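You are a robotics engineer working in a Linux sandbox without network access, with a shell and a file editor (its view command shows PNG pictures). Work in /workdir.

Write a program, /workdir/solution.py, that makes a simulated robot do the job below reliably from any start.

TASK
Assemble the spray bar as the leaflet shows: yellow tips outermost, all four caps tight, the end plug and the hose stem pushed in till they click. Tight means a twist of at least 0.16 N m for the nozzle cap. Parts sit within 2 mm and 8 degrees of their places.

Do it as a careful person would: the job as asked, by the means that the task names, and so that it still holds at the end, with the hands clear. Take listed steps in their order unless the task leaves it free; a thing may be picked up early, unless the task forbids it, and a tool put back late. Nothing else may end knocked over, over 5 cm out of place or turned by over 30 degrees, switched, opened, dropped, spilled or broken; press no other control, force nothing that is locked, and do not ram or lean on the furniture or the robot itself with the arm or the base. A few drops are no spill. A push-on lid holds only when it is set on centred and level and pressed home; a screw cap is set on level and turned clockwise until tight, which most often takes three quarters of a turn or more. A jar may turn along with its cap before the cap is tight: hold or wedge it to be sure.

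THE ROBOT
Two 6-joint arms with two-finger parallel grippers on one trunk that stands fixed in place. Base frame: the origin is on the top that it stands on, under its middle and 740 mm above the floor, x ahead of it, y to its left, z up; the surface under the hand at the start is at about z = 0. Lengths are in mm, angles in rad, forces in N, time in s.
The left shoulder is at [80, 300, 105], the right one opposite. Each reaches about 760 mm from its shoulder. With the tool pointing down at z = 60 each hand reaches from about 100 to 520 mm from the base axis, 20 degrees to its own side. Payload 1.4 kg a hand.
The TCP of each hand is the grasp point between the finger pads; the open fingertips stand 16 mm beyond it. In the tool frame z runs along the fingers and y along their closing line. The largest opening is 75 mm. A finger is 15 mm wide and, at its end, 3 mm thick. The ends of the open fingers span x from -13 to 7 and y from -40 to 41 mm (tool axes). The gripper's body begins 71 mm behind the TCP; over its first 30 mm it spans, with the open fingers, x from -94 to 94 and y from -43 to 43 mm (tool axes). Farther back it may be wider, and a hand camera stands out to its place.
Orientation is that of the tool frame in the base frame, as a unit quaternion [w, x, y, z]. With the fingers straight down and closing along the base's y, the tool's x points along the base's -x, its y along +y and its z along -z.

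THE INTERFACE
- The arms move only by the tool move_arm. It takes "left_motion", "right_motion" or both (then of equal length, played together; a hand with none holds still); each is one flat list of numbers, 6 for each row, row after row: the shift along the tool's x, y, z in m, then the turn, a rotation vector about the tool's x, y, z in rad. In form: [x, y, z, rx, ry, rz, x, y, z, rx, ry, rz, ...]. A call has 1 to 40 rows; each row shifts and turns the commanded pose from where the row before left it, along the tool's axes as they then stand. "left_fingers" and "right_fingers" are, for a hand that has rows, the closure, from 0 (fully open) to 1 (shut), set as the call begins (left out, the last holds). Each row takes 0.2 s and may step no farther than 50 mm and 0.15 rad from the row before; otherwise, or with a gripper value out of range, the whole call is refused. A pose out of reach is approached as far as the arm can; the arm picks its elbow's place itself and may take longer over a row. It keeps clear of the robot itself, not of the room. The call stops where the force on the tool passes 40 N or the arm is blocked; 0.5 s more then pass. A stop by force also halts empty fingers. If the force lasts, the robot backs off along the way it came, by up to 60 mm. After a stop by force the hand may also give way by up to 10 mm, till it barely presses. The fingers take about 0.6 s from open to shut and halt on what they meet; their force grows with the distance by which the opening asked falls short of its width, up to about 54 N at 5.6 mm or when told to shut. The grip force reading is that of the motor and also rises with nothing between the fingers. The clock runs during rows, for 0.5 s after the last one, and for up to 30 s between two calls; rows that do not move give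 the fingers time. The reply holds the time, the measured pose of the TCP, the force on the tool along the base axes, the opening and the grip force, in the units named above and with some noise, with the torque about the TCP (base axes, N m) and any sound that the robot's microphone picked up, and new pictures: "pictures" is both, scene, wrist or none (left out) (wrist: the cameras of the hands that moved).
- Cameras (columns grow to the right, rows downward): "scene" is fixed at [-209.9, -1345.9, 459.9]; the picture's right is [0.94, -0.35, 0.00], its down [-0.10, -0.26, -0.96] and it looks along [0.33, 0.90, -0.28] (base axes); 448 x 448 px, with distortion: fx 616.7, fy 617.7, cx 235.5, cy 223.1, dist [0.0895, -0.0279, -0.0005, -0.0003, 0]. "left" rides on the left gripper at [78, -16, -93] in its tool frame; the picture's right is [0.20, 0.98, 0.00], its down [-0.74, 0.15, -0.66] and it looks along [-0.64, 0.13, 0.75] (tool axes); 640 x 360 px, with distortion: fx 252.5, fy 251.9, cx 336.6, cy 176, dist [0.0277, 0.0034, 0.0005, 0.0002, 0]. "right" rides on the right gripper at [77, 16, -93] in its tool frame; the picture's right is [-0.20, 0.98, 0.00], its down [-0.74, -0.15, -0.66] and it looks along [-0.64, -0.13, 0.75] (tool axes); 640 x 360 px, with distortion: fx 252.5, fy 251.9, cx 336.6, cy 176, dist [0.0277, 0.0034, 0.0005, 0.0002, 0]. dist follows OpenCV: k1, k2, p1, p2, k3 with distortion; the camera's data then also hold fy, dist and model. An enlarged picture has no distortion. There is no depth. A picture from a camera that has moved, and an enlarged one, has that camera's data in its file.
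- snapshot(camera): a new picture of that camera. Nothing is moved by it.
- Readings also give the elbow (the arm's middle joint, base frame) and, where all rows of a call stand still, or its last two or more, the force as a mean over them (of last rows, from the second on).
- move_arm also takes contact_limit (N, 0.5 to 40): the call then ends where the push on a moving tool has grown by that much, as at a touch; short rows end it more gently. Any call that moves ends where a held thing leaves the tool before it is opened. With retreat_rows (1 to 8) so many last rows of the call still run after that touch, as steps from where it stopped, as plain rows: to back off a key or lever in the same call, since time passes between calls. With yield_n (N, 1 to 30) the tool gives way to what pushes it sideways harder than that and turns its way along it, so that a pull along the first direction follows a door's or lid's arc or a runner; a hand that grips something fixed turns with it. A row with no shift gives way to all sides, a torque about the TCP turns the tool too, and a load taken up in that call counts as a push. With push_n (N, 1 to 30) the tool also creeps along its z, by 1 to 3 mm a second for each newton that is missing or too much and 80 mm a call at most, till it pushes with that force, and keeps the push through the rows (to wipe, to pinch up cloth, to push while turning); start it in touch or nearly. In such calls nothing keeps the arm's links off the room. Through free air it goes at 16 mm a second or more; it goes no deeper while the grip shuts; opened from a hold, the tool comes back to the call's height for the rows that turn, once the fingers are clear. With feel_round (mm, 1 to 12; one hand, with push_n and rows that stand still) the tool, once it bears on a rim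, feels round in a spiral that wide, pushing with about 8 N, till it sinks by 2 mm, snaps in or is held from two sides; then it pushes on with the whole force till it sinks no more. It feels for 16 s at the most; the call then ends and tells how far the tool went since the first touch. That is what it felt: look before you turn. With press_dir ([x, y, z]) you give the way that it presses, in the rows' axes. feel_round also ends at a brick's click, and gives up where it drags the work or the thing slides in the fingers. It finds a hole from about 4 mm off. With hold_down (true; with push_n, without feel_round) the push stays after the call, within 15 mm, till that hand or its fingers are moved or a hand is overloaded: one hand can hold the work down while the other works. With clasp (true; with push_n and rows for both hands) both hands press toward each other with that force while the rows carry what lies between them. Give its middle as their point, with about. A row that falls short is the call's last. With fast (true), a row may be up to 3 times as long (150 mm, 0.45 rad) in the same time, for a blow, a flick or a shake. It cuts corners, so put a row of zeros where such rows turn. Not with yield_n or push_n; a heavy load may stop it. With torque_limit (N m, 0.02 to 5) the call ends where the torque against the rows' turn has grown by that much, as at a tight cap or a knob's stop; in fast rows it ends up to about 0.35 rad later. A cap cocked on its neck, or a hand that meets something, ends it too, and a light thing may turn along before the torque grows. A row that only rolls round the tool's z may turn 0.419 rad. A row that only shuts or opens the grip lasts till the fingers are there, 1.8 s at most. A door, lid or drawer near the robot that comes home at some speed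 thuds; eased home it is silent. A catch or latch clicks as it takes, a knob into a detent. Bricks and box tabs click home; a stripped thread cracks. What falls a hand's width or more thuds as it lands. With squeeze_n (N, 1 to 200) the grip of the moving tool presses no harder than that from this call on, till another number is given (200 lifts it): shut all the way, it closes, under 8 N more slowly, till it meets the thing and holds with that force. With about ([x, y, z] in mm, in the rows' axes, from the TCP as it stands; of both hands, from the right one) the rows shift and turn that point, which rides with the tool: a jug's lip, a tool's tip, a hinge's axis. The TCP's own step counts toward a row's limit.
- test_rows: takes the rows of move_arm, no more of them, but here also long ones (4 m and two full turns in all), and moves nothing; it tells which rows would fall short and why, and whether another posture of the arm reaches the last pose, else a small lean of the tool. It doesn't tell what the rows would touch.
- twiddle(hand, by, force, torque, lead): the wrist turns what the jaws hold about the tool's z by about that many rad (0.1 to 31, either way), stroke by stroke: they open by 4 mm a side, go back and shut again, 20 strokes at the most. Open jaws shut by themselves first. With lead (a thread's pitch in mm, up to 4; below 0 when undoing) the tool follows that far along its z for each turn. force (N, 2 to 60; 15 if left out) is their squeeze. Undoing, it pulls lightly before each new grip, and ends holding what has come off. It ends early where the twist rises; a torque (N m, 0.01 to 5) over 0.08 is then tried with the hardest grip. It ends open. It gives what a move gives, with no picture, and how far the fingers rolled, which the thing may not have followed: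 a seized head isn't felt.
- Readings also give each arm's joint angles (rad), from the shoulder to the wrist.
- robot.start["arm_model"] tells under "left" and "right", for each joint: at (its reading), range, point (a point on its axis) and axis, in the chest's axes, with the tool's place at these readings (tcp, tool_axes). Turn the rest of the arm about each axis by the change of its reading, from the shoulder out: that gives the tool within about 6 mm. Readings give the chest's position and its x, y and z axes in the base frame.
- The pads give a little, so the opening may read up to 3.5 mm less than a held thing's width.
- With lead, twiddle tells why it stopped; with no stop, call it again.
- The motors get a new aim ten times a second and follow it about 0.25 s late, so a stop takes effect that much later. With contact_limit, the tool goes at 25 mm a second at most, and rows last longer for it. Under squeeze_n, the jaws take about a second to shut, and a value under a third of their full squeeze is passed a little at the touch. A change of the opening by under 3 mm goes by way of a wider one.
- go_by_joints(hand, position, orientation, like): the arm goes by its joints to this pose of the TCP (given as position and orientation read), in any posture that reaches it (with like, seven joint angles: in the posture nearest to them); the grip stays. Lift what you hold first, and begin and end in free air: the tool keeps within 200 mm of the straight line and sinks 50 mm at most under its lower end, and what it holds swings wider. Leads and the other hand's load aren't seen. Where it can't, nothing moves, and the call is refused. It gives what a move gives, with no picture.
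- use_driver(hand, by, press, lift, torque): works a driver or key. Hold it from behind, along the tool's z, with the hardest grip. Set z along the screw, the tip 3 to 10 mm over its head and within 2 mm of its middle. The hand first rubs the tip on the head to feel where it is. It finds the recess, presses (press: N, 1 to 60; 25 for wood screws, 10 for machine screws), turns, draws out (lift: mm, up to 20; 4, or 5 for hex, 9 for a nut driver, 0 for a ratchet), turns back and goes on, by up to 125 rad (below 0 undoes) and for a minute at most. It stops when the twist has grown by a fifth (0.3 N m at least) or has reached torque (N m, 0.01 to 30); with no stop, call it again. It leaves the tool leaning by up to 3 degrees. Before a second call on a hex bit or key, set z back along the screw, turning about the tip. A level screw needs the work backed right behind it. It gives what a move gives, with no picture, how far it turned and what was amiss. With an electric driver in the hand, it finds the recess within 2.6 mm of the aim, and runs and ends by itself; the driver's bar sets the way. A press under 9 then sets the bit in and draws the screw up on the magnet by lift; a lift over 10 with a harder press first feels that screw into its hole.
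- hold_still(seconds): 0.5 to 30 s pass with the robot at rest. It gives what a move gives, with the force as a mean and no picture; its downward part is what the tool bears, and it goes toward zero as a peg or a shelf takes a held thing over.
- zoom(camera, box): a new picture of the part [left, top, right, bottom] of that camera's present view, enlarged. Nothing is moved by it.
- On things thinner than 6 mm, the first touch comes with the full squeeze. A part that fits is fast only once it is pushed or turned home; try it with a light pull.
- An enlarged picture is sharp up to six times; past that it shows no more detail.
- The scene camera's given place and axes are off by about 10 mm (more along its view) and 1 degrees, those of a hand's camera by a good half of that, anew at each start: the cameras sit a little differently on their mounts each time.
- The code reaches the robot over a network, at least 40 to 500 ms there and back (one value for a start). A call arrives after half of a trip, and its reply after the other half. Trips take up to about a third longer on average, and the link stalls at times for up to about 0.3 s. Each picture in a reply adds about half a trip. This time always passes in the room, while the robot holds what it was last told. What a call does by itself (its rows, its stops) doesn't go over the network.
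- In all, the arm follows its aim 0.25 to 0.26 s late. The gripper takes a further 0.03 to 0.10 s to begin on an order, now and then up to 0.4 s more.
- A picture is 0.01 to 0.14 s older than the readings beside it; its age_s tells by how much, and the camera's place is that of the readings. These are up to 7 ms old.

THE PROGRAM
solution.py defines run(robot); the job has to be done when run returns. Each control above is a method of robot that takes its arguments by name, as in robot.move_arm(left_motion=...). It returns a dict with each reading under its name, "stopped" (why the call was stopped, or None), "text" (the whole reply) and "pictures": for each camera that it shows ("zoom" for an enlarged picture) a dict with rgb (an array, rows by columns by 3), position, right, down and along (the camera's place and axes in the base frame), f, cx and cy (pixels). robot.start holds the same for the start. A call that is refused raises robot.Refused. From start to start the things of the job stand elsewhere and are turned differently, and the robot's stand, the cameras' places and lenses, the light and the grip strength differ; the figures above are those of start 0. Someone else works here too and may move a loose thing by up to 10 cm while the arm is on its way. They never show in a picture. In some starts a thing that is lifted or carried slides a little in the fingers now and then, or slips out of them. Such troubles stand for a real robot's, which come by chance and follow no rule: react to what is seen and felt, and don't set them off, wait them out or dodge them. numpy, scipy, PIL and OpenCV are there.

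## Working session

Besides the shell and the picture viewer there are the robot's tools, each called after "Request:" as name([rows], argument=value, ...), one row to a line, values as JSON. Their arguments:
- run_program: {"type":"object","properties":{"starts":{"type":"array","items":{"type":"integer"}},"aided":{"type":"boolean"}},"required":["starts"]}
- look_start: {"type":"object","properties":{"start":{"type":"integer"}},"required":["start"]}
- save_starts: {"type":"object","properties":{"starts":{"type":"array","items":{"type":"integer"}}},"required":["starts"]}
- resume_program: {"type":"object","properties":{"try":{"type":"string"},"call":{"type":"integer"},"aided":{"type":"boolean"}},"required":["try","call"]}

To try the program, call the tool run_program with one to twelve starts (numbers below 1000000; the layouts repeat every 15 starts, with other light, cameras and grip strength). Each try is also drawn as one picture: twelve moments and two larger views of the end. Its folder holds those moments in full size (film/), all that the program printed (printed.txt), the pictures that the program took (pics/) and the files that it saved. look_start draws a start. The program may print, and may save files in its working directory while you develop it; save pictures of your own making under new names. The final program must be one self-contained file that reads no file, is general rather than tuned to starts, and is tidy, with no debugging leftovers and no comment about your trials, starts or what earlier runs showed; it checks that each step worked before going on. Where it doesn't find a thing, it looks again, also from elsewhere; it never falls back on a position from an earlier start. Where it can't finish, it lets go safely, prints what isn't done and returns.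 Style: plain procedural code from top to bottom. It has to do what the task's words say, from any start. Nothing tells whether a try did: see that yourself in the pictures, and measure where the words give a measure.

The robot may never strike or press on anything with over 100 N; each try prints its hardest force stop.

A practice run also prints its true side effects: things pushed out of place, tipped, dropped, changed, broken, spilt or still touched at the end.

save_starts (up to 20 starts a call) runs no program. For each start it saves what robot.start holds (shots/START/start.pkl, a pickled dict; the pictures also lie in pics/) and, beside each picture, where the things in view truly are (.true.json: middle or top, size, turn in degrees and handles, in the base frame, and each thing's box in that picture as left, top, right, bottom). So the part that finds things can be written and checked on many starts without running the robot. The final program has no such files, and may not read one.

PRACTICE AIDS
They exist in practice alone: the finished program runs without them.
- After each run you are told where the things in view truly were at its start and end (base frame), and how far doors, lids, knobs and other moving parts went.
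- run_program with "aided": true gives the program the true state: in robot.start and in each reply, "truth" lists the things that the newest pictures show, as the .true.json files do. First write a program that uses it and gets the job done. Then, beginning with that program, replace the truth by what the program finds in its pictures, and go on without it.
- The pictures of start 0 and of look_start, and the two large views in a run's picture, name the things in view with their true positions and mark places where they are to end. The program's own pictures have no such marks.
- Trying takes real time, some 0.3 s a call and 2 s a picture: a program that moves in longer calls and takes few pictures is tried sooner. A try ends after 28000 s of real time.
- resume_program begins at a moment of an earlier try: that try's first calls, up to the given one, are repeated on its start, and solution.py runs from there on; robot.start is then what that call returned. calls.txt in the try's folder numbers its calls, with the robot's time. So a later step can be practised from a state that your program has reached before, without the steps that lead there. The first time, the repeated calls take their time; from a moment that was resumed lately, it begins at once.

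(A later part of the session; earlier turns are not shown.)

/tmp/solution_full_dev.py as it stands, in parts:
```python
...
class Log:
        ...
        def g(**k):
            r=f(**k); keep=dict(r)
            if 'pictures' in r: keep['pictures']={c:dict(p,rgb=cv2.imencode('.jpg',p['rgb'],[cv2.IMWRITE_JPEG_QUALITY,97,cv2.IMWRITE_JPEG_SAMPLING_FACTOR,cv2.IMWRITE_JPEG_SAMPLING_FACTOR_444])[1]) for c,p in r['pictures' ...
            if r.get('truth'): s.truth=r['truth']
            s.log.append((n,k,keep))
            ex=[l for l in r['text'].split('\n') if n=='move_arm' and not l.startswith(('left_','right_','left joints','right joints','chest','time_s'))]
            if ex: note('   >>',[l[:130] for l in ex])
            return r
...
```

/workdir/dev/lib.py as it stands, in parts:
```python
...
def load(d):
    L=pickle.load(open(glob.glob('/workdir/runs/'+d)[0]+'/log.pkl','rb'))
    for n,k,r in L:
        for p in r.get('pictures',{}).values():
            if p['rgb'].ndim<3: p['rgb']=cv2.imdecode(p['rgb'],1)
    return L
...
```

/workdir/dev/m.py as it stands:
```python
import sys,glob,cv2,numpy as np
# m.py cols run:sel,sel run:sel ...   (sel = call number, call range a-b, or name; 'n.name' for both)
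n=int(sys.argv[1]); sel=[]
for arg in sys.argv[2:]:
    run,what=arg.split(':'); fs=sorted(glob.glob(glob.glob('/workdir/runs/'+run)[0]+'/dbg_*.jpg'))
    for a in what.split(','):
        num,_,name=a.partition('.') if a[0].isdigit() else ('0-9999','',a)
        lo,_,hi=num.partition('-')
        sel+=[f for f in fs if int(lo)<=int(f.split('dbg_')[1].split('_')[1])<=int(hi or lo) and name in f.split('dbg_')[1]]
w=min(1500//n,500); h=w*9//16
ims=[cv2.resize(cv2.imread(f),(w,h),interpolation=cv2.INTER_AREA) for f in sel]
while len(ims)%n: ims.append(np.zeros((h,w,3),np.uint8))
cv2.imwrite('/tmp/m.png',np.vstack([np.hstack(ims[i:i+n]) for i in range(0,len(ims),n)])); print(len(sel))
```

Request:
run_program(starts=[41,48,49], aided=true)

```text
start 41: the program ran to its end; ended at 310 s after 145 calls; force stops 0; side effects: none; picture: runs/029_start41/film.png
truly, at the start (base frame, mm): tip filter middle [272.0, 323.0, 15.0], turned 14.0 degrees; spray tip middle [146.0, 304.0, 11.0], turned 169.0 degrees; tip filter middle [39.0, 583.0, 15.0], turned 95.0 degrees; tip filter middle [270.0, 361.0, 15.0], turned -118.0 degrees; spray tip middle [164.0, 0.0, 11.0], turned -44.0 degrees; tip filter middle [291.0, 150.0, 15.0], turned -106.0 degrees; spray tip middle [255.0, 258.0, 11.0], turned -157.0 degrees; nozzle cap middle [96.0, 631.0, 11.0], turned -12.0 degrees; nozzle cap middle [347.0, 529.0, 11.0], turned -127.0 degrees; nozzle cap middle [67.0, 110.0, 11.0], turned -45.0 degrees; nozzle cap middle [450.0, 34.0, 11.0], turned -67.0 degrees; end plug middle [458.0, 631.0, 10.0], turned -116.0 degrees; hose stem middle [365.0, 76.0, 10.0], turned 146.0 degrees; clogged screen middle [410.0, -340.0, 25.0], turned -90.0 degrees; blue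 ring nut middle [320.0, -340.0, 9.0], turned -90.0 degrees; spray bar leaflet middle [580.0, 347.0, 133.0], turned -80.0 degrees
truly, at the end (base frame, mm): tip filter middle [272.0, 323.0, 15.0], turned 14.0 degrees; spray tip middle [146.0, 304.0, 11.0], turned 169.0 degrees; tip filter middle [39.0, 583.0, 15.0], turned 95.0 degrees; spray tip middle [237.0, 65.0, 11.0], turned 36.0 degrees; tip filter middle [270.0, 361.0, 15.0], turned -118.0 degrees; spray tip middle [164.0, 0.0, 11.0], turned -44.0 degrees; tip filter middle [291.0, 150.0, 15.0], turned -106.0 degrees; spray tip middle [255.0, 258.0, 11.0], turned -157.0 degrees; nozzle cap middle [96.0, 631.0, 11.0], turned -12.0 degrees; nozzle cap middle [347.0, 529.0, 11.0], turned -127.0 degrees; nozzle cap middle [67.0, 110.0, 11.0], turned -45.0 degrees; nozzle cap middle [450.0, 34.0, 11.0], turned -67.0 degrees; end plug middle [340.0, 510.0, 40.0], turned 0.0 degrees; hose stem middle [340.0, 161.0, 40.0], turned 1.0 degrees; clean screen middle [230.0, -630.0, 25.0], turned -90.0 degrees; clear strainer dome middle [230.0, -360.0, 29.0], turned -90.0 degrees
. 0. 0.] next 1 ['pop'] [ -0.4 -17.   -0.3] [-0.1, -0.1, -0.9] [([510.0, 40.0], 91)]
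snap at 4 ['snap'] [ -0.  -18.3  -0.4] [1.2, 3.7, -1.1] [([510.0, 40.0], 89)]
 ease [] [ -0.1 -17.2   0.2] [-1.7, 0.4, -1.1] [([510.0, 40.0], 89)]
blue left
snap at 6 ['snap'] [-0.6 18.6  0.1] [-1.2, -2.5, -1.1] [([161.0, 40.0], 90)]
 ease ['pop'] [-0.8 17.5 -0.1] [1.4, -2.3, 0.1] [([161.0, 40.0], 90)]
 pulled, next -1 ['pop'] [-0.8 17.5 -0.1] [1.4, -2.3, 0.1] [([161.0, 40.0], 90)]
snap at 4 ['snap'] [-0.7 18.2 -0.1] [0.2, -1.8, -0.5] [([161.0, 40.0], 90)]
 more [] [-0.1 21.3  0.6] [-1.0, -13.0, -1.3] [([161.0, 40.0], 90)]
 ease ['pop'] [-0.8 17.6 -0.2] [-0.2, -1.1, 0.3] [([161.0, 40.0], 90)]
 pulled, next -1 ['pop'] [-0.8 17.6 -0.2] [-0.2, -1.1, 0.3] [([161.0, 40.0], 90)]
snap at 4 ['snap'] [-0.8 18.   0. ] [-0.9, -1.2, -0.9] [([161.0, 40.0], 90)]
 ease ['pop'] [-0.6 17.2 -0.1] [0.5, -0.7, -0.5] [([161.0, 40.0], 90)]
 side [0. 0. 1.] next 1 ['pop'] [-0.6 17.2 -0.1] [0.5, -0.7, -0.5] [([161.0, 40.0], 90)]
snap at 6 ['snap'] [-0.6 18.7  0.1] [0.3, -5.3, -1.3] [([161.0, 40.0], 90)]
 ease ['pop'] [-0.3 17.5 -0.2] [1.1, -2.1, 0.0] [([161.0, 40.0], 90)]
 side [1. 0. 0.] next 1 ['pop'] [-0.3 17.5 -0.2] [1.1, -2.1, 0.0] [([161.0, 40.0], 90)]
snap at 4 ['snap'] [-0.8 18.2 -0.1] [-0.2, -2.2, -1.0] [([161.0, 40.0], 90)]
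 ease ['pop'] [-0.5 17.5 -0.4] [0.3, -2.6, 0.2] [([161.0, 40.0], 90)]
blue left
snap at 6 ['snap'] [ 0.2 18.4 -1.3] [1.0, -4.3, -2.3] [([161.0, 40.0], 90)]
 ease [] [ 0.3 17.4 -1.9] [-0.2, -2.5, -1.5] [([161.0, 40.0], 90)]
 pulled, next -4 ['pop'] [ 0.6 13.  -1.8] [0.8, 0.0, -1.6] [([159.0, 40.0], 89)]
snap at 8 ['snap'] [ 0.4 18.8 -1.3] [1.4, -5.8, -0.9] [([161.0, 40.0], 90)]
 more [] [ 0.9 21.2 -0.7] [2.3, -15.3, -0.9] [([161.0, 40.0], 90)]
 ease [] [ 0.2 17.6 -1.6] [0.6, -2.3, -1.0] [([161.0, 40.0], 90)]
 pulled, next -2 ['pop'] [ 0.1 16.  -1.3] [-1.3, 0.6, -1.4] [([161.0, 40.0], 90)]
snap at 4 ['snap'] [ 0.1 17.7 -1.6] [1.9, -2.3, -2.3] [([161.0, 40.0], 90)]
 ease [] [ 0.3 17.2 -1.8] [0.0, -0.7, -1.3] [([161.0, 40.0], 90)]
 side [0. 0. 1.] next 5 [] [ 0.2 17.9 -0.6] [-0.3, -0.6, -5.4] [([161.0, 41.0], 90)]
snap at 2 [] [-0.4 16.9 -1.7] [-0.4, 0.4, -2.5] [([161.0, 40.0], 90)]
 ease [] [-0.2 17.  -1.8] [1.8, -0.7, -1.4] [([161.0, 40.0], 90)]
 side [1. 0. 0.] next 5 [] [ 2.  16.4 -1.8] [-3.8, -1.4, -2.4] [([161.0, 40.0], 90)]
snap at 4 ['snap'] [ 0.  17.7 -1.7] [-0.4, 0.1, -2.6] [([161.0, 40.0], 90)]
 ease [] [ 0.2 17.2 -1.9] [2.4, -1.9, -1.4] [([161.0, 40.0], 90)]

start 48: the program ran to its end; ended at 419 s after 168 calls; force stops 0; side effects: none; picture: runs/029_start48/film.png
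truly, at the start (base frame, mm): tip filter middle [307.0, 187.0, 15.0], turned -111.0 degrees; spray tip middle [155.0, 0.0, 11.0], turned 143.0 degrees; tip filter middle [366.0, 112.0, 15.0], turned -59.0 degrees; spray tip middle [277.0, -343.0, 11.0], turned 54.0 degrees; tip filter middle [434.0, -47.0, 15.0], turned -170.0 degrees; spray tip middle [417.0, -137.0, 11.0], turned -57.0 degrees; tip filter middle [7.0, 184.0, 15.0], turned 146.0 degrees; nozzle cap middle [399.0, 166.0, 11.0], turned 71.0 degrees; nozzle cap middle [149.0, 138.0, 11.0], turned 148.0 degrees; nozzle cap middle [423.0, -244.0, 11.0], turned -74.0 degrees; nozzle cap middle [282.0, -52.0, 11.0], turned -47.0 degrees; end plug middle [305.0, 105.0, 10.0], turned -119.0 degrees; hose stem middle [323.0, -269.0, 10.0], turned 178.0 degrees; spray bar leaflet middle [589.0, -100.0, 133.0], turned -90.0 degrees
truly, at the end (base frame, mm): tip filter middle [307.0, 187.0, 15.0], turned -111.0 degrees; spray tip middle [155.0, 0.0, 11.0], turned 143.0 degrees; tip filter middle [385.0, 86.0, 7.0], turned 62.0 degrees; spray tip middle [277.0, -343.0, 11.0], turned 54.0 degrees; tip filter middle [434.0, -47.0, 15.0], turned -170.0 degrees; spray tip middle [417.0, -137.0, 11.0], turned -57.0 degrees; tip filter middle [7.0, 184.0, 15.0], turned 146.0 degrees; spray tip middle [150.0, -393.0, 11.0], turned 140.0 degrees; nozzle cap middle [399.0, 166.0, 11.0], turned 71.0 degrees; nozzle cap middle [149.0, 138.0, 11.0], turned 148.0 degrees; nozzle cap middle [423.0, -244.0, 11.0], turned -74.0 degrees; nozzle cap middle [282.0, -52.0, 11.0], turned -47.0 degrees; end plug middle [340.0, 110.0, 40.0], turned 180.0 degrees; hose stem middle [340.0, -239.0, 40.0], turned 0.0 degrees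; spray bar leaflet middle [589.0, -100.0, 133.0], turned -90.0 degrees
orange left
snap at 17 [] [  1.  -23.3  -0.6] [-1.3, 18.2, -0.9] [([111.0, 41.0], 89)]
orange left
snap at 6 ['snap'] [  0.3 -19.2  -1.2] [0.0, 5.4, -1.8] [([110.0, 40.0], 90)]
 ease [] [  0.8 -17.3  -1.3] [0.3, 0.6, -0.1] [([110.0, 40.0], 90)]
 pulled, next -4 ['pop'] [  0.4 -10.2  -1. ] [0.7, -0.1, -0.9] [([116.0, 40.0], 88)]
snap at 6 ['snap'] [  0.2 -19.4  -1.2] [1.1, 2.8, -2.7] [([110.0, 40.0], 90)]
 more [] [  0.9 -22.5  -0.4] [0.5, 15.1, 0.0] [([110.0, 40.0], 90)]
 ease [] [  0.2 -18.5  -1.2] [0.7, 1.4, -1.5] [([110.0, 40.0], 90)]
 pulled, next -6 ['pop'] [-3.3  2.6 -3.6] [-0.3, -1.1, 0.4] [([129.0, 37.0], 86)]
snap at 8 ['snap'] [  0.3 -20.   -1. ] [0.3, 6.4, -1.6] [([110.0, 40.0], 90)]
 ease [] [  0.8 -17.4  -1.5] [-0.8, 1.1, 0.1] [([110.0, 40.0], 90)]
 side [0. 0. 1.] next 5 [] [  2.  -17.   -0.2] [-1.9, 0.6, -4.7] [([110.0, 40.0], 90)]
snap at 2 [] [  0.8 -17.4  -1.2] [-0.5, -1.9, 2.3] [([110.0, 40.0], 90)]
 ease [] [  1.  -17.2  -1.4] [-1.0, 0.7, 0.3] [([110.0, 40.0], 90)]
 side [1. 0. 0.] next 5 [] [  2.5 -15.8  -0.6] [-6.0, 0.2, -1.6] [([110.0, 40.0], 90)]
snap at 2 [] [  0.3 -18.1  -1. ] [2.3, -1.0, -0.3] [([110.0, 40.0], 90)]
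 ease [] [  0.5 -17.9  -1.2] [-0.3, 0.1, -0.5] [([110.0, 40.0], 90)]
blue right
snap at 6 ['snap'] [-1.4 17.2 -0.7] [1.8, -4.0, 0.0] [([-239.0, 40.0], 90)]
 ease [] [-0.8 16.8 -0.8] [0.9, -0.9, 0.0] [([-239.0, 40.0], 90)]
 pulled, next -4 ['pop'] [-0.5 14.  -1.2] [-0.8, 1.3, 0.6] [([-240.0, 40.0], 90)]
snap at 8 ['snap'] [-1.6 17.7 -0.5] [0.8, -6.1, -0.5] [([-239.0, 40.0], 90)]
 more [] [-2.3 19.3  0.1] [-0.3, -13.3, -0.2] [([-239.0, 40.0], 90)]
 ease [] [-1.5 17.2 -0.7] [1.2, -1.7, 0.1] [([-239.0, 40.0], 90)]
 pulled, next -4 ['pop'] [-0.4 13.9 -1.2] [-1.3, 0.1, -0.1] [([-240.0, 40.0], 90)]
snap at 6 ['snap'] [-1.2 17.5 -0.7] [1.2, -5.2, -0.8] [([-239.0, 40.0], 90)]
 ease [] [-0.9 17.  -0.9] [-0.6, -1.9, -0.7] [([-239.0, 40.0], 90)]
 side [0. 0. 1.] next 5 [] [-1.3 17.6 -0. ] [1.0, -3.7, -5.3] [([-239.0, 40.0], 90)]
snap at 2 [] [-1.3 17.1 -0.9] [-2.6, -1.8, -0.2] [([-239.0, 40.0], 90)]
 ease [] [-1.1 17.  -0.8] [1.8, -2.8, -0.5] [([-239.0, 40.0], 90)]
 side [1. 0. 0.] next 5 [] [ 0.9 16.1 -0.5] [-4.3, -1.6, -1.7] [([-239.0, 40.0], 90)]
snap at 2 [] [-0.8 15.8 -0.7] [-1.9, -1.4, -1.0] [([-239.0, 40.0], 90)]
 ease [] [-0.7 16.1 -1. ] [1.1, 0.0, -0.9] [([-239.0, 40.0], 90)]

start 49: the program ran to its end; ended at 375 s after 146 calls; force stops 0; side effects: none; picture: runs/029_start49/film.png
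truly, at the start (base frame, mm): tip filter middle [31.0, 142.0, 15.0], turned 98.0 degrees; spray tip middle [305.0, -327.0, 11.0], turned -24.0 degrees; tip filter middle [182.0, 211.0, 15.0], turned -135.0 degrees; spray tip middle [377.0, -441.0, 11.0], turned -117.0 degrees; tip filter middle [457.0, -209.0, 15.0], turned 18.0 degrees; spray tip middle [449.0, -25.0, 11.0], turned -124.0 degrees; tip filter middle [81.0, -152.0, 15.0], turned 41.0 degrees; spray tip middle [404.0, -28.0, 11.0], turned -78.0 degrees; nozzle cap middle [253.0, 241.0, 11.0], turned 157.0 degrees; nozzle cap middle [103.0, -65.0, 11.0], turned -102.0 degrees; nozzle cap middle [247.0, -432.0, 11.0], turned -81.0 degrees; nozzle cap middle [383.0, -297.0, 11.0], turned -55.0 degrees; end plug middle [382.0, 258.0, 10.0], turned -97.0 degrees; hose stem middle [434.0, -331.0, 10.0], turned 142.0 degrees; spray bar leaflet middle [595.0, -92.0, 133.0], turned -87.0 degrees
truly, at the end (base frame, mm): tip filter middle [31.0, 142.0, 15.0], turned 98.0 degrees; spray tip middle [305.0, -327.0, 11.0], turned -24.0 degrees; tip filter middle [182.0, 211.0, 15.0], turned -135.0 degrees; tip filter middle [457.0, -209.0, 15.0], turned 18.0 degrees; spray tip middle [449.0, -25.0, 11.0], turned -124.0 degrees; tip filter middle [81.0, -152.0, 15.0], turned 41.0 degrees; spray tip middle [404.0, -28.0, 11.0], turned -78.0 degrees; nozzle cap middle [253.0, 241.0, 11.0], turned 157.0 degrees; nozzle cap middle [103.0, -65.0, 11.0], turned -102.0 degrees; nozzle cap middle [383.0, -297.0, 11.0], turned -55.0 degrees; end plug middle [340.0, 110.0, 40.0], turned 178.0 degrees; hose stem middle [340.0, -239.0, 40.0], turned 0.0 degrees; spray bar leaflet middle [595.0, -92.0, 133.0], turned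 -87.0 degrees
orange left
snap at 6 ['snap'] [  0.4 -20.   -1. ] [0.7, 3.9, -0.7] [([110.0, 40.0], 90)]
 ease [] [  0.7 -18.8  -1.2] [1.1, 0.9, 0.3] [([110.0, 40.0], 90)]
 pulled, next -6 ['pop'] [ 0.4 -6.2 -0.7] [0.0, -1.3, 0.8] [([119.0, 40.0], 88)]
snap at 6 ['snap'] [  0.6 -19.6  -1.1] [-0.1, 3.3, -0.2] [([110.0, 40.0], 90)]
 more [] [  0.7 -22.8  -0.9] [-1.2, 15.2, -2.9] [([110.0, 40.0], 90)]
 ease [] [  0.6 -19.   -1.3] [0.0, 0.4, 1.0] [([110.0, 40.0], 90)]
 pulled, next -9 ['pop'] [-8.2 12.9  0.2] [1.8, -0.9, 0.6] [([140.0, 40.0], 84)]
snap at 17 ['snap'] [  0.9 -21.7  -1.2] [-0.9, 11.8, -0.4] [([110.0, 40.0], 91)]
 ease [] [  0.6 -19.1  -1.5] [2.1, 0.0, 1.9] [([110.0, 40.0], 90)]
 side [0. 0. 1.] next 5 [] [  1.  -18.9  -1. ] [0.4, 0.5, -4.1] [([110.0, 40.0], 90)]
snap at 2 [] [  0.7 -18.8  -1.2] [-0.4, 0.8, -1.7] [([110.0, 40.0], 90)]
 ease [] [  0.8 -18.8  -1.2] [-0.8, 2.5, 0.0] [([110.0, 40.0], 90)]
 side [1. 0. 0.] next 5 [] [  3.3 -16.8  -1. ] [-4.3, -0.9, 1.2] [([110.0, 40.0], 90)]
snap at 2 [] [  0.8 -18.3  -0.9] [1.1, -1.2, 0.5] [([110.0, 40.0], 90)]
 ease [] [  0.6 -18.7  -1. ] [-1.4, 2.3, 0.1] [([110.0, 40.0], 90)]
blue right
snap at 6 ['snap'] [ 0.7 21.9 -1.6] [-0.8, -3.4, -1.9] [([-239.0, 40.0], 90)]
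 ease [] [ 0.6 21.5 -1.6] [0.2, -1.2, 0.6] [([-239.0, 40.0], 90)]
 pulled, next -2 ['pop'] [ 0.5 19.  -1.1] [-1.4, -0.2, -0.2] [([-241.0, 41.0], 89)]
snap at 6 ['snap'] [ 0.5 22.5 -1.6] [0.2, -3.9, -1.1] [([-239.0, 40.0], 90)]
 more [] [ 1.  24.7 -1.7] [-2.0, -14.1, -2.3] [([-239.0, 40.0], 90)]
 ease [] [ 0.7 21.6 -1.7] [0.5, -2.0, 0.3] [([-239.0, 40.0], 90)]
 pulled, next -2 ['pop'] [ 0.5 18.3 -1.4] [2.4, 0.6, 0.1] [([-241.0, 40.0], 90)]
snap at 8 ['snap'] [ 0.5 22.7 -1.6] [0.1, -5.3, 0.5] [([-239.0, 40.0], 90)]
 ease [] [ 0.6 21.5 -1.6] [0.3, -0.5, 0.0] [([-239.0, 40.0], 90)]
 side [0. 0. 1.] next 5 ['pop'] [ 1.1 21.6 -0.6] [-1.2, -1.2, -3.0] [([-239.0, 41.0], 90)]
snap at 4 ['snap'] [ 0.7 21.  -1.3] [-0.4, -0.6, -1.0] [([-239.0, 40.0], 90)]
 ease [] [ 0.6 21.  -1.3] [-1.0, -0.5, -1.1] [([-239.0, 40.0], 90)]
 side [1. 0. 0.] next 3 ['pop'] [ 1.7 21.2 -1.2] [-2.4, -0.6, -0.3] [([-239.0, 40.0], 89)]
snap at 4 ['snap'] [ 0.7 22.2 -1.4] [1.6, -1.6, -1.5] [([-239.0, 40.0], 90)]
 ease [] [ 0.7 21.7 -1.5] [-0.3, -2.2, -0.3] [([-239.0, 40.0], 90)]
```

```bash
cd /workdir; cat > /tmp/a.py <<'E'
import pickle,numpy as np,glob
np.set_printoptions(precision=2,suppress=True,linewidth=200)
L=pickle.load(open(f'runs/027_start42/log.pkl','rb'))
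for i in range(466,509):
    n,k,r=L[i]
    if n=='move_arm': print(i,r['right_joint angles'],r['right_force'],r['right_width'],[(t['centre'],t['tilt']) for t in r.get('truth',[]) if 'hose stem' in t['name']])
for d in sorted(glob.glob('runs/02[1357]_*')):
    try: L=pickle.load(open(d+'/log.pkl','rb'))
    except Exception: continue
    for i,(n,k,r) in enumerate(L):
        if n!='move_arm' and 'heard' in r.get('text',''): print(d,i,n,r['text'][-200:])
    del L
E
python /tmp/a.py; sed -n 280,346p runs/027_start42/notes.txt | cut -c1-140
```

```text
466 [0.759, 0.382, 0.0, 1.642, 0.981, 1.473, -0.749] [0.1, -1.3, -0.3] 20.8 [([338.0, -60.0, 43.0], 90)]
468 [0.787, 0.424, 0.0, 1.592, 1.002, 1.491, -0.716] [-0.1, -3.3, -2.1] 20.8 [([339.0, -50.0, 42.0], 89)]
469 [0.791, 0.426, 0.0, 1.592, 0.967, 1.461, -0.721] [0.3, -1.9, -0.9] 20.7 [([340.0, -40.0, 40.0], 91)]
470 [0.796, 0.45, 0.0, 1.559, 0.995, 1.463, -0.714] [0.1, -9.9, -1.7] 20.2 [([340.0, -39.0, 40.0], 90)]
471 [0.796, 0.456, 0.0, 1.553, 1.005, 1.475, -0.709] [-0.9, -1.5, -1.0] 20.2 [([340.0, -39.0, 40.0], 90)]
472 [0.754, 0.396, 0.0, 1.646, 0.972, 1.47, -0.749] [0.9, 0.8, 0.2] 20.1 [([339.0, -59.0, 38.0], 90)]
474 [0.744, 0.37, 0.0, 1.646, 0.99, 1.461, -0.764] [-0.7, -1.8, -0.8] 20.1 [([340.0, -64.0, 47.0], 91)]
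476 [0.759, 0.396, 0.0, 1.621, 1.002, 1.475, -0.745] [-1.1, -1.9, 0.5] 20.1 [([339.0, -60.0, 44.0], 89)]
478 [0.785, 0.431, 0.0, 1.569, 1.033, 1.492, -0.716] [-1.6, -3.7, -0.4] 20.1 [([338.0, -52.0, 45.0], 88)]
479 [0.782, 0.422, 0.0, 1.585, 1.014, 1.482, -0.719] [1.3, -2.8, 0.5] 20.1 [([338.0, -52.0, 44.0], 89)]
480 [0.782, 0.421, 0.0, 1.585, 1.011, 1.475, -0.719] [0.8, -5.2, -0.3] 20.1 [([338.0, -51.0, 44.0], 89)]
481 [0.782, 0.421, 0.0, 1.585, 1.009, 1.473, -0.719] [-0.4, -11.2, 0.5] 20.1 [([338.0, -51.0, 44.0], 89)]
482 [0.784, 0.422, 0.0, 1.583, 1.007, 1.473, -0.717] [0.7, -12.8, 0.3] 19.8 [([338.0, -51.0, 44.0], 90)]
484 [0.785, 0.424, 0.0, 1.581, 1.004, 1.471, -0.716] [-0.7, -16.9, -0.1] 19.2 [([338.0, -51.0, 44.0], 91)]
486 [0.787, 0.435, 0.0, 1.567, 1.014, 1.471, -0.712] [-1.7, -23.2, -1.0] 18.9 [([338.0, -51.0, 44.0], 91)]
488 [0.782, 0.435, 0.0, 1.567, 1.031, 1.484, -0.71] [0.9, -0.6, -0.2] 18.9 [([338.0, -52.0, 44.0], 90)]
489 [0.77, 0.407, 0.0, 1.614, 1.007, 1.48, -0.728] [1.4, 1.1, -0.6] 18.9 [([335.0, -57.0, 42.0], 91)]
490 [0.756, 0.389, 0.0, 1.637, 1.002, 1.477, -0.742] [1.7, 0.2, -0.5] 18.9 [([336.0, -64.0, 42.0], 91)]
492 [0.757, 0.407, 0.0, 1.609, 1.012, 1.485, -0.75] [-2.2, -0.8, -0.9] 18.9 [([341.0, -62.0, 44.0], 91)]
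494 [0.771, 0.419, 0.0, 1.595, 1.026, 1.497, -0.735] [-0.6, -2.0, 0.0] 18.9 [([339.0, -60.0, 43.0], 90)]
496 [0.794, 0.464, 0.0, 1.539, 1.051, 1.508, -0.71] [-0.5, -2.5, -0.6] 18.9 [([339.0, -50.0, 41.0], 89)]
497 [0.799, 0.463, 0.0, 1.539, 1.019, 1.485, -0.707] [0.8, -1.2, -2.1] 18.9 [([340.0, -40.0, 40.0], 91)]
498 [0.805, 0.478, 0.0, 1.517, 1.038, 1.487, -0.698] [-1.1, -9.1, -1.7] 18.9 [([340.0, -40.0, 40.0], 90)]
499 [0.81, 0.485, 0.0, 1.508, 1.045, 1.496, -0.691] [0.2, -9.4, -0.5] 19.3 [([340.0, -40.0, 41.0], 89)]
500 [0.81, 0.489, 0.0, 1.503, 1.047, 1.494, -0.689] [-1.2, -15.0, -0.6] 19.3 [([340.0, -40.0, 41.0], 89)]
502 [0.813, 0.494, 0.0, 1.492, 1.054, 1.496, -0.686] [1.3, -16.8, 0.5] 19.3 [([340.0, -40.0, 41.0], 89)]
504 [0.813, 0.503, 0.0, 1.485, 1.096, 1.541, -0.686] [-0.9, -1.9, 0.7] 19.2 [([339.0, -46.0, 41.0], 86)]
506 [0.813, 0.501, 0.0, 1.485, 1.075, 1.517, -0.686] [0.5, -0.5, 0.2] 19.2 [([340.0, -41.0, 41.0], 88)]
507 [0.775, 0.443, 0.0, 1.581, 1.025, 1.496, -0.723] [0.4, 1.6, 0.1] 19.2 [([338.0, -55.0, 38.0], 89)]
508 [0.759, 0.422, 0.0, 1.609, 1.023, 1.496, -0.738] [0.8, 1.2, 0.3] 19.2 [([338.0, -64.0, 38.0], 89)]
444   eased [ -0.3 -16.7  -1.1] [ 0.2 -0.7  0.3] [0.7, 1.7, 0.0]
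447   seated True [-0.4 -0.5  0.2] [('d plug', [340, 310, 40], 90)]
447 PLAN blue [296.2 -68.7  10. ] [1. 0. 0.] False 0.0
451  examined (array([311.9, -44.3,  10.1]), array([ 0.4, -0.9, -0. ]), 0.9) [('e stem', [315, -64, 10], 90)]
451 PLAN blue [311.9 -44.3  10.1] [ 0.4 -0.9 -0. ] (3.7, 'right', 3.4, -1.42, 'blue', array([347.9, -20.4,  40. ])) 1.2
454  examined (array([311.1, -44.9,   9.4]), array([ 0.4, -0.9, -0. ]), 0.95) [('e stem', [315, -64, 10], 90)]
456   pick miss [-0.9  0.8 -0.2]
458   at grip [ 0.   1.  -1.7]
460   at grip [ 0.1  0.9 -1.6]
461   gripped 20.8 26.6 [-1.5 -0.  11.4]
465   held [-0.5  0.5 -2.4] [ -0.2   0.2 -22.7] 0.96 61
465   goal [345.9 -21.3  43.1] 1.0 24 26
465   aside [ 3.  -0.   3.4] gap 17.8 askew 0.9
467   held [ 0.1 -0.  -0.1] [ 0.1 -0.  -1.1] 0.96 62
467   goal [345.9 -20.7  42.9] 1.0 29 1
467   aside [-0.5  0.   0.4] gap 5.1 askew 0.1
469   press 4 [ 1.6 21.2 -2.9] [ 1.4 -0.2  0.3] [0.3, -1.9, -0.9]
470    >> ['heard: snap']
470   press 7 [ 1.4 23.9 -2.9] [0.6 0.5 0.3] [0.1, -9.9, -1.7]
471    >> ['heard: pop']
471   eased [ 1.5 22.1 -2.8] [-0.2  0.5  0. ] [-0.9, -1.5, -1.0]
473   held [-0.1  0.1  0.1] [-0.4  0.   1.1] 0.98 64
473   goal [347.2 -22.   43. ] 1.0 32 1
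473   aside [-0.1  0.  -6.4] gap 4.0 askew 0.1
475   held [ 0. -0. -0.] [0.1 0.  0.3] 0.98 62
475   goal [345.9 -21.1  43.1] 1.0 26 1
475   aside [ 1.  -0.   2.4] gap 8.5 askew 0.8
477   held [ 0.2  0.  -0.2] [ 0.2 -0.1 -0.6] 0.95 58
477   goal [345.8 -20.9  43.1] 1.0 27 1
477   aside [ 0.3 -0.  -0.5] gap 4.4 askew 0.5
479   press 4 [-1.3  9.8  0.3] [-0.3  0.1 -0.2] [1.3, -2.8, 0.5]
480   press 7 [-1.3 10.4  0.3] [-0.   0.2 -0.2] [0.8, -5.2, -0.3]
481   press 10 [-1.2 11.4  0.3] [ 0.2  0.1 -0.2] [-0.4, -11.2, 0.5]
482   press 13 [-1.2 12.5  0.3] [ 0.3 -0.  -0.2] [0.7, -12.8, 0.3]
483   held [ 0.2  0.7 -1.1] [-1.3  0.4  3.6] 0.91 57
483   port gap [-0.  -0.1  0. ] 0.72 9 [-1.9 -4.5  2. ]
484   press 17 [-1.  14.2 -0.2] [ 0.5  0.  -0.2] [-0.7, -16.9, -0.1]
485   held [ 0.5  0.  -0.7] [-0.3  0.5 -1.5] 0.84 53
485   port gap [0.4 0.  0.1] 0.71 8 [-1.5 -3.4  2.6]
486   press 22 [-1.1 15.8  0.1] [ 0.3  0.3 -0.1] [-1.7, -23.2, -1.0]
487   held [ 0.  -0.1 -0.1] [-0.3  0.4  1.1] 0.86 55
487   port gap [ 0.5 -0.1  0.2] 0.8 8 [-1.3 -1.8  2.7]
488   eased [-1.   9.4  0. ] [-1.   0.5 -0.7] [0.9, -0.6, -0.2]
491   held [-0.6 -0.8  1.1] [0.5 0.5 2.8] 0.98 60
491   goal [347.1 -21.6  43.2] 1.0 23 1
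491   aside [-3.6  0.   1.1] gap 8.7 askew 1.3
493   held [ 0.1  0.1 -0.1] [ 0.  -0.1 -0.1] 1.0 62
493   goal [345.7 -21.7  43.7] 1.0 23 1
493   aside [ 2.1 -0.   1.7] gap 5.7 askew 1.0
495   held [-0.1 -0.   0.1] [-0.1  0.1  0. ] 1.0 63
495   goal [345.6 -21.4  43.5] 1.0 28 1
495   aside [-0.3  0.   0.5] gap 4.1 askew 0.1
497   press 4 [ 0.9 20.5 -2.8] [ 1.4 -0.   0.2] [0.8, -1.2, -2.1]
498   press 7 [ 0.8 22.2 -2.6] [ 0.7  0.5 -0.2] [-1.1, -9.1, -1.7]
499   press 10 [ 0.6 23.1 -2.1] [ 0.3  0.3 -0.3] [0.2, -9.4, -0.5]
500   press 13 [ 0.7 24.2 -2.2] [ 0.4  0.4 -0.3] [-1.2, -15.0, -0.6]
501   held [ 0.9  0.9 -2. ] [-0.6 -0.3 -4. ] 0.77 48
501   port gap [-0.2  0.3 -0. ] 1.0 9 [-0.2  6.9 -0.7]
502   press 17 [ 0.4 25.6 -2. ] [ 0.1  0.4 -0.5] [1.3, -16.8, 0.5]
503   held [ 0.1 -0.8 -0.2] [0.9 0.5 1.8] 0.79 49
503   port gap [0.5 0.3 0.1] 1.0 7 [ 0.4  8.  -0.2]
504    >> ['stops so far: 1', 'stopped in row 7 (right hand): the arm was blocked (hand on something outside); the commanded pose is now the
504   press 22 [-0.  14.4 -1.8] [-3.4  0.3 -0.5] [-0.9, -1.9, 0.7]
505   held [-0.3 -0.   1.3] [ 0.2 -0.6  3.6] 0.77 51
505   port gap [-0.2 -5.3 -0.1] 1.0 17 [ 0.5  0.8 -2.8]
506    >> ['stops so far: 1']
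506   eased [ 0.7 20.  -2.2] [-1.7  0.5 -0.5] [0.5, -0.5, 0.2]
```

```bash
cd /workdir; cat > /tmp/a.py <<'E'
import pickle,numpy as np,glob,re
for d in sorted(glob.glob('runs/02[1357]_*')):
    try: L=pickle.load(open(d+'/log.pkl','rb'))
    except Exception: continue
    N=open(d+'/notes.txt').read().split('\n'); col=None; last=None; done=set()
    for l in N:
        m=re.match(r"(\d+) PLAN (\w+).*\(([\d.]+), '(\w+)', ([-\d.]+), ([-\d.]+)",l)
        if m: col,hand,lean=m[2],m[4],float(m[6])
        if col in('orange','blue'):
            if ' goal ' in l: g=l
            if ' aside ' in l: last=l
            if ' press ' in l and col not in done:
                done.add(col); i=int(last.split()[0]); name={'orange':'end plug','blue':'hose stem'}[col]
                t=[t for t in L[i][2]['truth'] if t['name']==name]; 
                e=[t for n,k,r in L[i:] for t in r.get('truth',[]) if t['name']==name][-1]
                if t: print(d[5:],col[:4],hand[0],lean,np.array(t[0]['centre'])-e['centre'],t[0]['tilt'],' '.join(last.split()[1:]),' '.join(g.split()[1:]))
    del L
E
python /tmp/a.py | sort -k4,4n
```

```text
021_start22 blue r -1.42 [ -1. -20.   3.] 90 aside [-0.1 0. 0.1] gap 4.8 askew 0.3 goal [ 329.5 -214.5 41.8] 1.0 29
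021_start22 oran l -1.42 [-1. 18.  1.] 90 aside [-0.2 0. -0. ] gap 5.1 askew 0.4 goal [330.1 90.7 40. ] 1.0 29
021_start27 blue r -1.42 [ -1. -22.   2.] 90 aside [-0.5 0. -0. ] gap 6.2 askew 0.4 goal [346.5 -20.5 42.4] 1.0 32
021_start28 blue r -1.42 [ -1. -19.   1.] 90 aside [-0.4 -0. -0.4] gap 4.7 askew 0.3 goal [ 343.4 -311.8 40.7] 1.0 34
021_start29 blue r -1.42 [  0. -21.   2.] 89 aside [-0.3 -0. 0.3] gap 6.8 askew 0.3 goal [ 333.5 -363.9 41.7] 0.98 33
021_start29 oran l -1.42 [ 0. 18.  1.] 90 aside [0.4 0. 0.5] gap 5.3 askew 0.4 goal [331.3 -59. 43.7] 1.0 29
023_start21 blue r -1.42 [ -1. -21.   3.] 89 aside [ 0.2 0. -0.5] gap 5.0 askew 0.1 goal [ 336.6 -112.8 43.4] 1.0 30
023_start21 oran l -1.42 [-1. 18.  1.] 90 aside [-0.4 -0. 0.6] gap 5.4 askew 0.2 goal [337.2 194.1 41.7] 1.0 27
023_start34 blue r -1.42 [  0. -19.   1.] 90 aside [0.3 0. 0. ] gap 5.7 askew 0.2 goal [ 338.6 -212.2 41.6] 1.0 41
023_start35 oran l -1.42 [ 0. 19.  1.] 89 aside [0.5 0. 0.1] gap 6.6 askew 0.5 goal [340.6 -6.5 40.9] 1.0 29
023_start37 blue r -1.42 [ -1. -22.   4.] 90 aside [ 0.4 -0. 0.4] gap 4.4 askew 0.2 goal [ 329.4 -215.2 43.3] 1.0 27
023_start39 oran l -1.42 [-1. 19.  1.] 90 aside [-0.2 0. 0.5] gap 5.8 askew 0.3 goal [340.2 88.4 39.6] 1.0 38
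023_start51 blue r -1.42 [ -1. -18.   2.] 90 aside [0.5 0. 0.4] gap 4.3 askew 0.3 goal [ 336.2 -110.2 40.1] 1.0 34
025_start40 oran l -1.42 [ 0. 19.  0.] 90 aside [ 0.2 -0. -0.4] gap 5.9 askew 0.3 goal [343.8 189. 40.2] 1.0 28 1
025_start42 blue r -1.42 [ -1. -21.   4.] 90 aside [ 0.1 -0. 0.6] gap 4.8 askew 0.2 goal [345.6 -21.5 43.5] 1.0 27 1
025_start43 blue r -1.42 [ -1. -20.   3.] 90 aside [-0.4 -0. 0.2] gap 5.0 askew 0.3 goal [ 342.4 -312. 41.4] 0.98 29 1
025_start46 oran l -1.42 [-1. 19.  1.] 89 aside [-0.5 -0. 0. ] gap 6.3 askew 0.3 goal [ 338.7 -105.7 46.6] 1.0 37 1
025_start47 blue r -1.42 [  0. -19.   1.] 90 aside [ 0.2 0. -0.2] gap 3.5 askew 0.4 goal [ 339.1 -312.3 42.1] 0.98 29 1
025_start48 oran l -1.42 [ 0. 18.  1.] 90 aside [ 0.2 -0. 0.3] gap 4.6 askew 0.5 goal [331. 90.1 41.8] 1.0 28 1
027_start42 blue r -1.42 [ -2. -21.   3.] 90 aside [-0.5 0. 0.4] gap 5.1 askew 0.1 goal [345.9 -20.7 42.9] 1.0 29 1
027_start43 blue r -1.42 [ -1. -21.   3.] 90 aside [-0.5 -0. 0.1] gap 5.4 askew 0.2 goal [ 342.8 -312.3 41.6] 0.98 29 1
027_start50 oran l -1.42 [ 1. 18.  1.] 90 aside [0.8 0. 0.6] gap 5.4 askew 0.3 goal [340.4 -7.7 40.5] 1.0 25 1
027_start54 oran l -1.42 [-1. 20.  1.] 90 aside [-0.9 0. -0.3] gap 6.7 askew 0.3 goal [340.3 90.2 40.4] 1.0 30 1
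021_start15 oran l -1.41 [ 0. 18.  1.] 91 aside [-0. -0. 0.3] gap 6.0 askew 0.4 goal [348. -56.3 41.7] 1.0 30
021_start23 oran l -1.41 [-1. 17.  0.] 90 aside [-0.5 -0. -1.1] gap 4.3 askew 0.4 goal [338.6 -58.4 43.7] 1.0 34
021_start28 oran l -1.41 [ 0. 18.  2.] 90 aside [-0.1 -0. 1.1] gap 5.7 askew 0.3 goal [341. -8.3 40.2] 1.0 34
023_start30 oran l -1.41 [ 0. 19.  0.] 91 aside [ 0.1 0. -0.2] gap 6.1 askew 0.5 goal [346.8 -55.8 42.5] 1.0 28
023_start35 blue r -1.41 [  0. -19.   2.] 89 aside [0. 0. 0.4] gap 5.3 askew 0.4 goal [ 344.5 -310.8 41.6] 0.91 30
023_start36 blue r -1.41 [ -1. -18.   1.] 90 aside [-0.7 -0. 0.2] gap 4.4 askew 0.1 goal [ 338.1 -109.6 41.7] 0.98 37
023_start37 oran l -1.41 [ 0. 19.  1.] 90 aside [-0.2 0. 0.1] gap 5.9 askew 0.3 goal [331.7 92.1 40.1] 1.0 30
023_start51 oran l -1.41 [ 0. 18.  1.] 90 aside [ 0.7 0. -0.2] gap 5.3 askew 0.3 goal [335.5 194.6 40.7] 1.0 27
025_start43 oran l -1.41 [-1. 18.  1.] 90 aside [-0.5 -0. -0. ] gap 5.5 askew 0.2 goal [340.4 -7.8 39.9] 1.0 34 1
025_start50 blue r -1.41 [  0. -19.   2.] 90 aside [0.1 0. 0.1] gap 4.4 askew 0.2 goal [ 343.5 -311.7 41.4] 1.0 30 1
025_start50 oran l -1.41 [ 0. 19.  1.] 90 aside [0.4 0. 0.4] gap 5.6 askew 0.9 goal [340.4 -6.3 41.7] 1.0 27 1
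027_start50 blue r -1.41 [ -1. -19.   1.] 90 aside [-0.6 -0. -0.1] gap 5.4 askew 0.4 goal [ 343.4 -310.1 41. ] 1.0 31 1
025_start52 oran l -1.4 [ 0. 16.  0.] 90 aside [-0.2 -0. -0.7] gap 3.3 askew 0.4 goal [331.3 92.4 39.5] 1.0 36 1
027_start49 blue r -1.4 [  0. -20.   2.] 90 aside [ 0.6 0. -0. ] gap 5.4 askew 0.4 goal [ 336.8 -212. 41.8] 0.98 27 1
027_start49 oran l -1.39 [-1. 18.  2.] 90 aside [-0.3 -0. 0.7] gap 4.7 askew 0.3 goal [336.5 92.1 40.2] 1.0 23 1
025_start44 oran l -1.23 [-1. 18.  0.] 90 aside [-0.7 -0. -0.1] gap 5.1 askew 0.2 goal [330.9 -60.8 42.6] 1.0 28 1
023_start32 oran l -1.22 [ 0. 19.  0.] 91 aside [-0.2 -0. -0.2] gap 6.5 askew 0.2 goal [338.4 -8.4 40.2] 1.0 32
025_start40 blue r -1.22 [ -1. -20.   2.] 90 aside [ 0.1 -0. -0. ] gap 4.6 askew 0.5 goal [ 341.5 -116.9 41.5] 1.0 22 1
025_start47 oran l -1.22 [ 0. 17.  0.] 90 aside [ 0.3 0. -0.2] gap 4.3 askew 0.4 goal [337.9 -6.1 40.5] 1.0 23 1
027_start43 oran l -1.21 [-1. 18.  0.] 90 aside [-0.5 -0. -0.4] gap 5.8 askew 0.1 goal [340.6 -8.9 39.7] 1.0 32 1
027_start53 oran l -1.21 [-1. 18.  0.] 90 aside [-0.4 0. -0.3] gap 4.8 askew 0.4 goal [338.4 -59.1 43.2] 1.0 28 1
023_start32 blue r 0.98 [  0. -15.   0.] 90 aside [0.6 0. 0.4] gap 4.1 askew 0.3 goal [ 338.7 -309.5 39.7] 0.61 35
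027_start54 blue r 0.98 [  0. -17.   0.] 90 aside [ 0.6 -0. -0.6] gap 5.1 askew 0.6 goal [ 339. -214.6 39.5] 1.0 35 1
023_start33 blue r 0.99 [  0. -17.   1.] 91 aside [-0.4 0. 0.3] gap 5.6 askew 0.2 goal [ 332.2 -213.7 40.2] 0.61 35
023_start33 oran l 0.99 [ 0. 17.  1.] 90 aside [ 0.1 -0. 0.7] gap 5.3 askew 0.1 goal [331.2 90. 40.2] 0.74 43
023_start34 oran l 0.99 [ 0. 16.  1.] 91 aside [0. 0. 0.1] gap 4.4 askew 0.7 goal [339.5 92.8 40.6] 0.73 42
023_start39 blue r 0.99 [  0. -17.   0.] 90 aside [ 0.1 -0. 0.2] gap 5.9 askew 0.2 goal [ 339.1 -213.7 39.8] 0.65 37
025_start48 blue r 0.99 [ -1. -16.   1.] 90 aside [-0.6 0. -0.3] gap 4.4 askew 0.3 goal [ 330.7 -214.4 40. ] 1.0 32 1
027_start48 blue r 0.99 [  0. -17.   1.] 90 aside [ 0.3 -0. 0.3] gap 6.1 askew 0.1 goal [ 330.7 -214.2 39.9] 1.0 33 1
027_start48 oran l 0.99 [ 1. 17.  1.] 91 aside [ 0.6 -0. 0.3] gap 5.0 askew 0.5 goal [330. 90.2 39.9] 1.0 35 1
025_start42 oran l 1.27 [ 0. 15.  0.] 90 aside [ 0.2 -0. -0.1] gap 3.1 askew 0.7 goal [348.1 286.7 39.3] 1.0 27 1
027_start42 oran l 1.27 [ 0. 16.  1.] 90 aside [ 0. -0. 0.4] gap 4.3 askew 0.3 goal [348.2 286.1 39. ] 1.0 32 1
021_start27 oran l 1.28 [ 0. 17.  1.] 89 aside [ 0.4 -0. 0.2] gap 5.2 askew 0.3 goal [348.1 285.3 38.8] 1.0 33
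021_start26 blue l 1.46 [ -1. -17.  -1.] 91 aside [-0.6 0. -0.5] gap 4.9 askew 0.3 goal [333.9 187.7 37.3] 1.0 27
023_start36 oran l 1.46 [-1. 17.  0.] 90 aside [-0.7 -0. 0.2] gap 5.4 askew 0.1 goal [337.1 196.2 40.1] 1.0 29
025_start41 blue l 1.46 [  0. -17.   0.] 90 aside [ 0.3 0. -0.3] gap 5.4 askew 0.4 goal [333.6 187.2 39. ] 1.0 25 1
027_start41 blue l 1.46 [  0. -17.   0.] 90 aside [-0.1 0. 0.2] gap 5.2 askew 0.4 goal [333.6 187.1 39. ] 1.0 25 1
021_start23 blue r 1.47 [  0. -16.   1.] 90 aside [-0.4 -0. -0. ] gap 4.7 askew 0.3 goal [ 339.3 -361.6 40. ] 1.0 23
025_start44 blue r 1.47 [  0. -16.   0.] 91 aside [ 0.3 0. -0.3] gap 4.0 askew 0.2 goal [ 334.8 -363.3 39.8] 1.0 23 1
025_start52 blue r 1.47 [  0. -18.   0.] 90 aside [-0.1 -0. -0.3] gap 6.1 askew 0.2 goal [ 331.9 -212.4 39.5] 1.0 26 1
027_start53 blue r 1.47 [  0. -16.   1.] 90 aside [ 0. -0. 0.8] gap 4.5 askew 0.1 goal [ 338.2 -361. 40.4] 1.0 24 1
023_start31 blue r 1.71 [  0. -17.   0.] 93 aside [-0.3 -0. 0.4] gap 4.1 askew 0.3 goal [ 340.4 -410.1 40.3] 1.0 19
025_start46 blue r 1.71 [  0. -17.   1.] 92 aside [-0.4 -0. 0.4] gap 5.9 askew 0.4 goal [ 340.5 -410.2 40.2] 1.0 24 1
021_start15 blue r 1.72 [  0. -19.  -2.] 92 aside [ 0.5 0. -1.3] gap 6.7 askew 0.7 goal [ 352.9 -360.2 40.3] 1.0 24
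021_start26 oran l 1.72 [ 0. 17.  0.] 90 aside [-0. 0. 0.7] gap 4.7 askew 0.4 goal [332.4 493.5 37.2] 1.0 22
023_start30 blue r 1.72 [  1. -16.   0.] 92 aside [ 0.5 0. -0.7] gap 5.3 askew 0.3 goal [ 352.9 -359.6 40. ] 1.0 7
025_start41 oran l 1.72 [ 0. 17.  1.] 89 aside [-0.3 -0. 0.3] gap 5.3 askew 0.7 goal [332.2 493.7 39.1] 1.0 10 1
027_start41 oran l 1.72 [ 0. 17.  0.] 89 aside [ 0.2 -0. 0.5] gap 5.3 askew 1.3 goal [332.4 494.1 39.1] 0.0 0 1
023_start31 oran r 1.74 [ 0. 16.  0.] 90 aside [ 0.4 0. -0.5] gap 5.0 askew 0.4 goal [ 339.7 -103. 38.5] 1.0 7
```

```bash
cd /workdir; python dev/m.py 2 027_start42:467 027_start43:470 027_start50:449 027_start49:512; ls runs/027_start42 | grep 467
```

```text
8
dbg_161_467_held.jpg
dbg_162_467_goal.jpg
```

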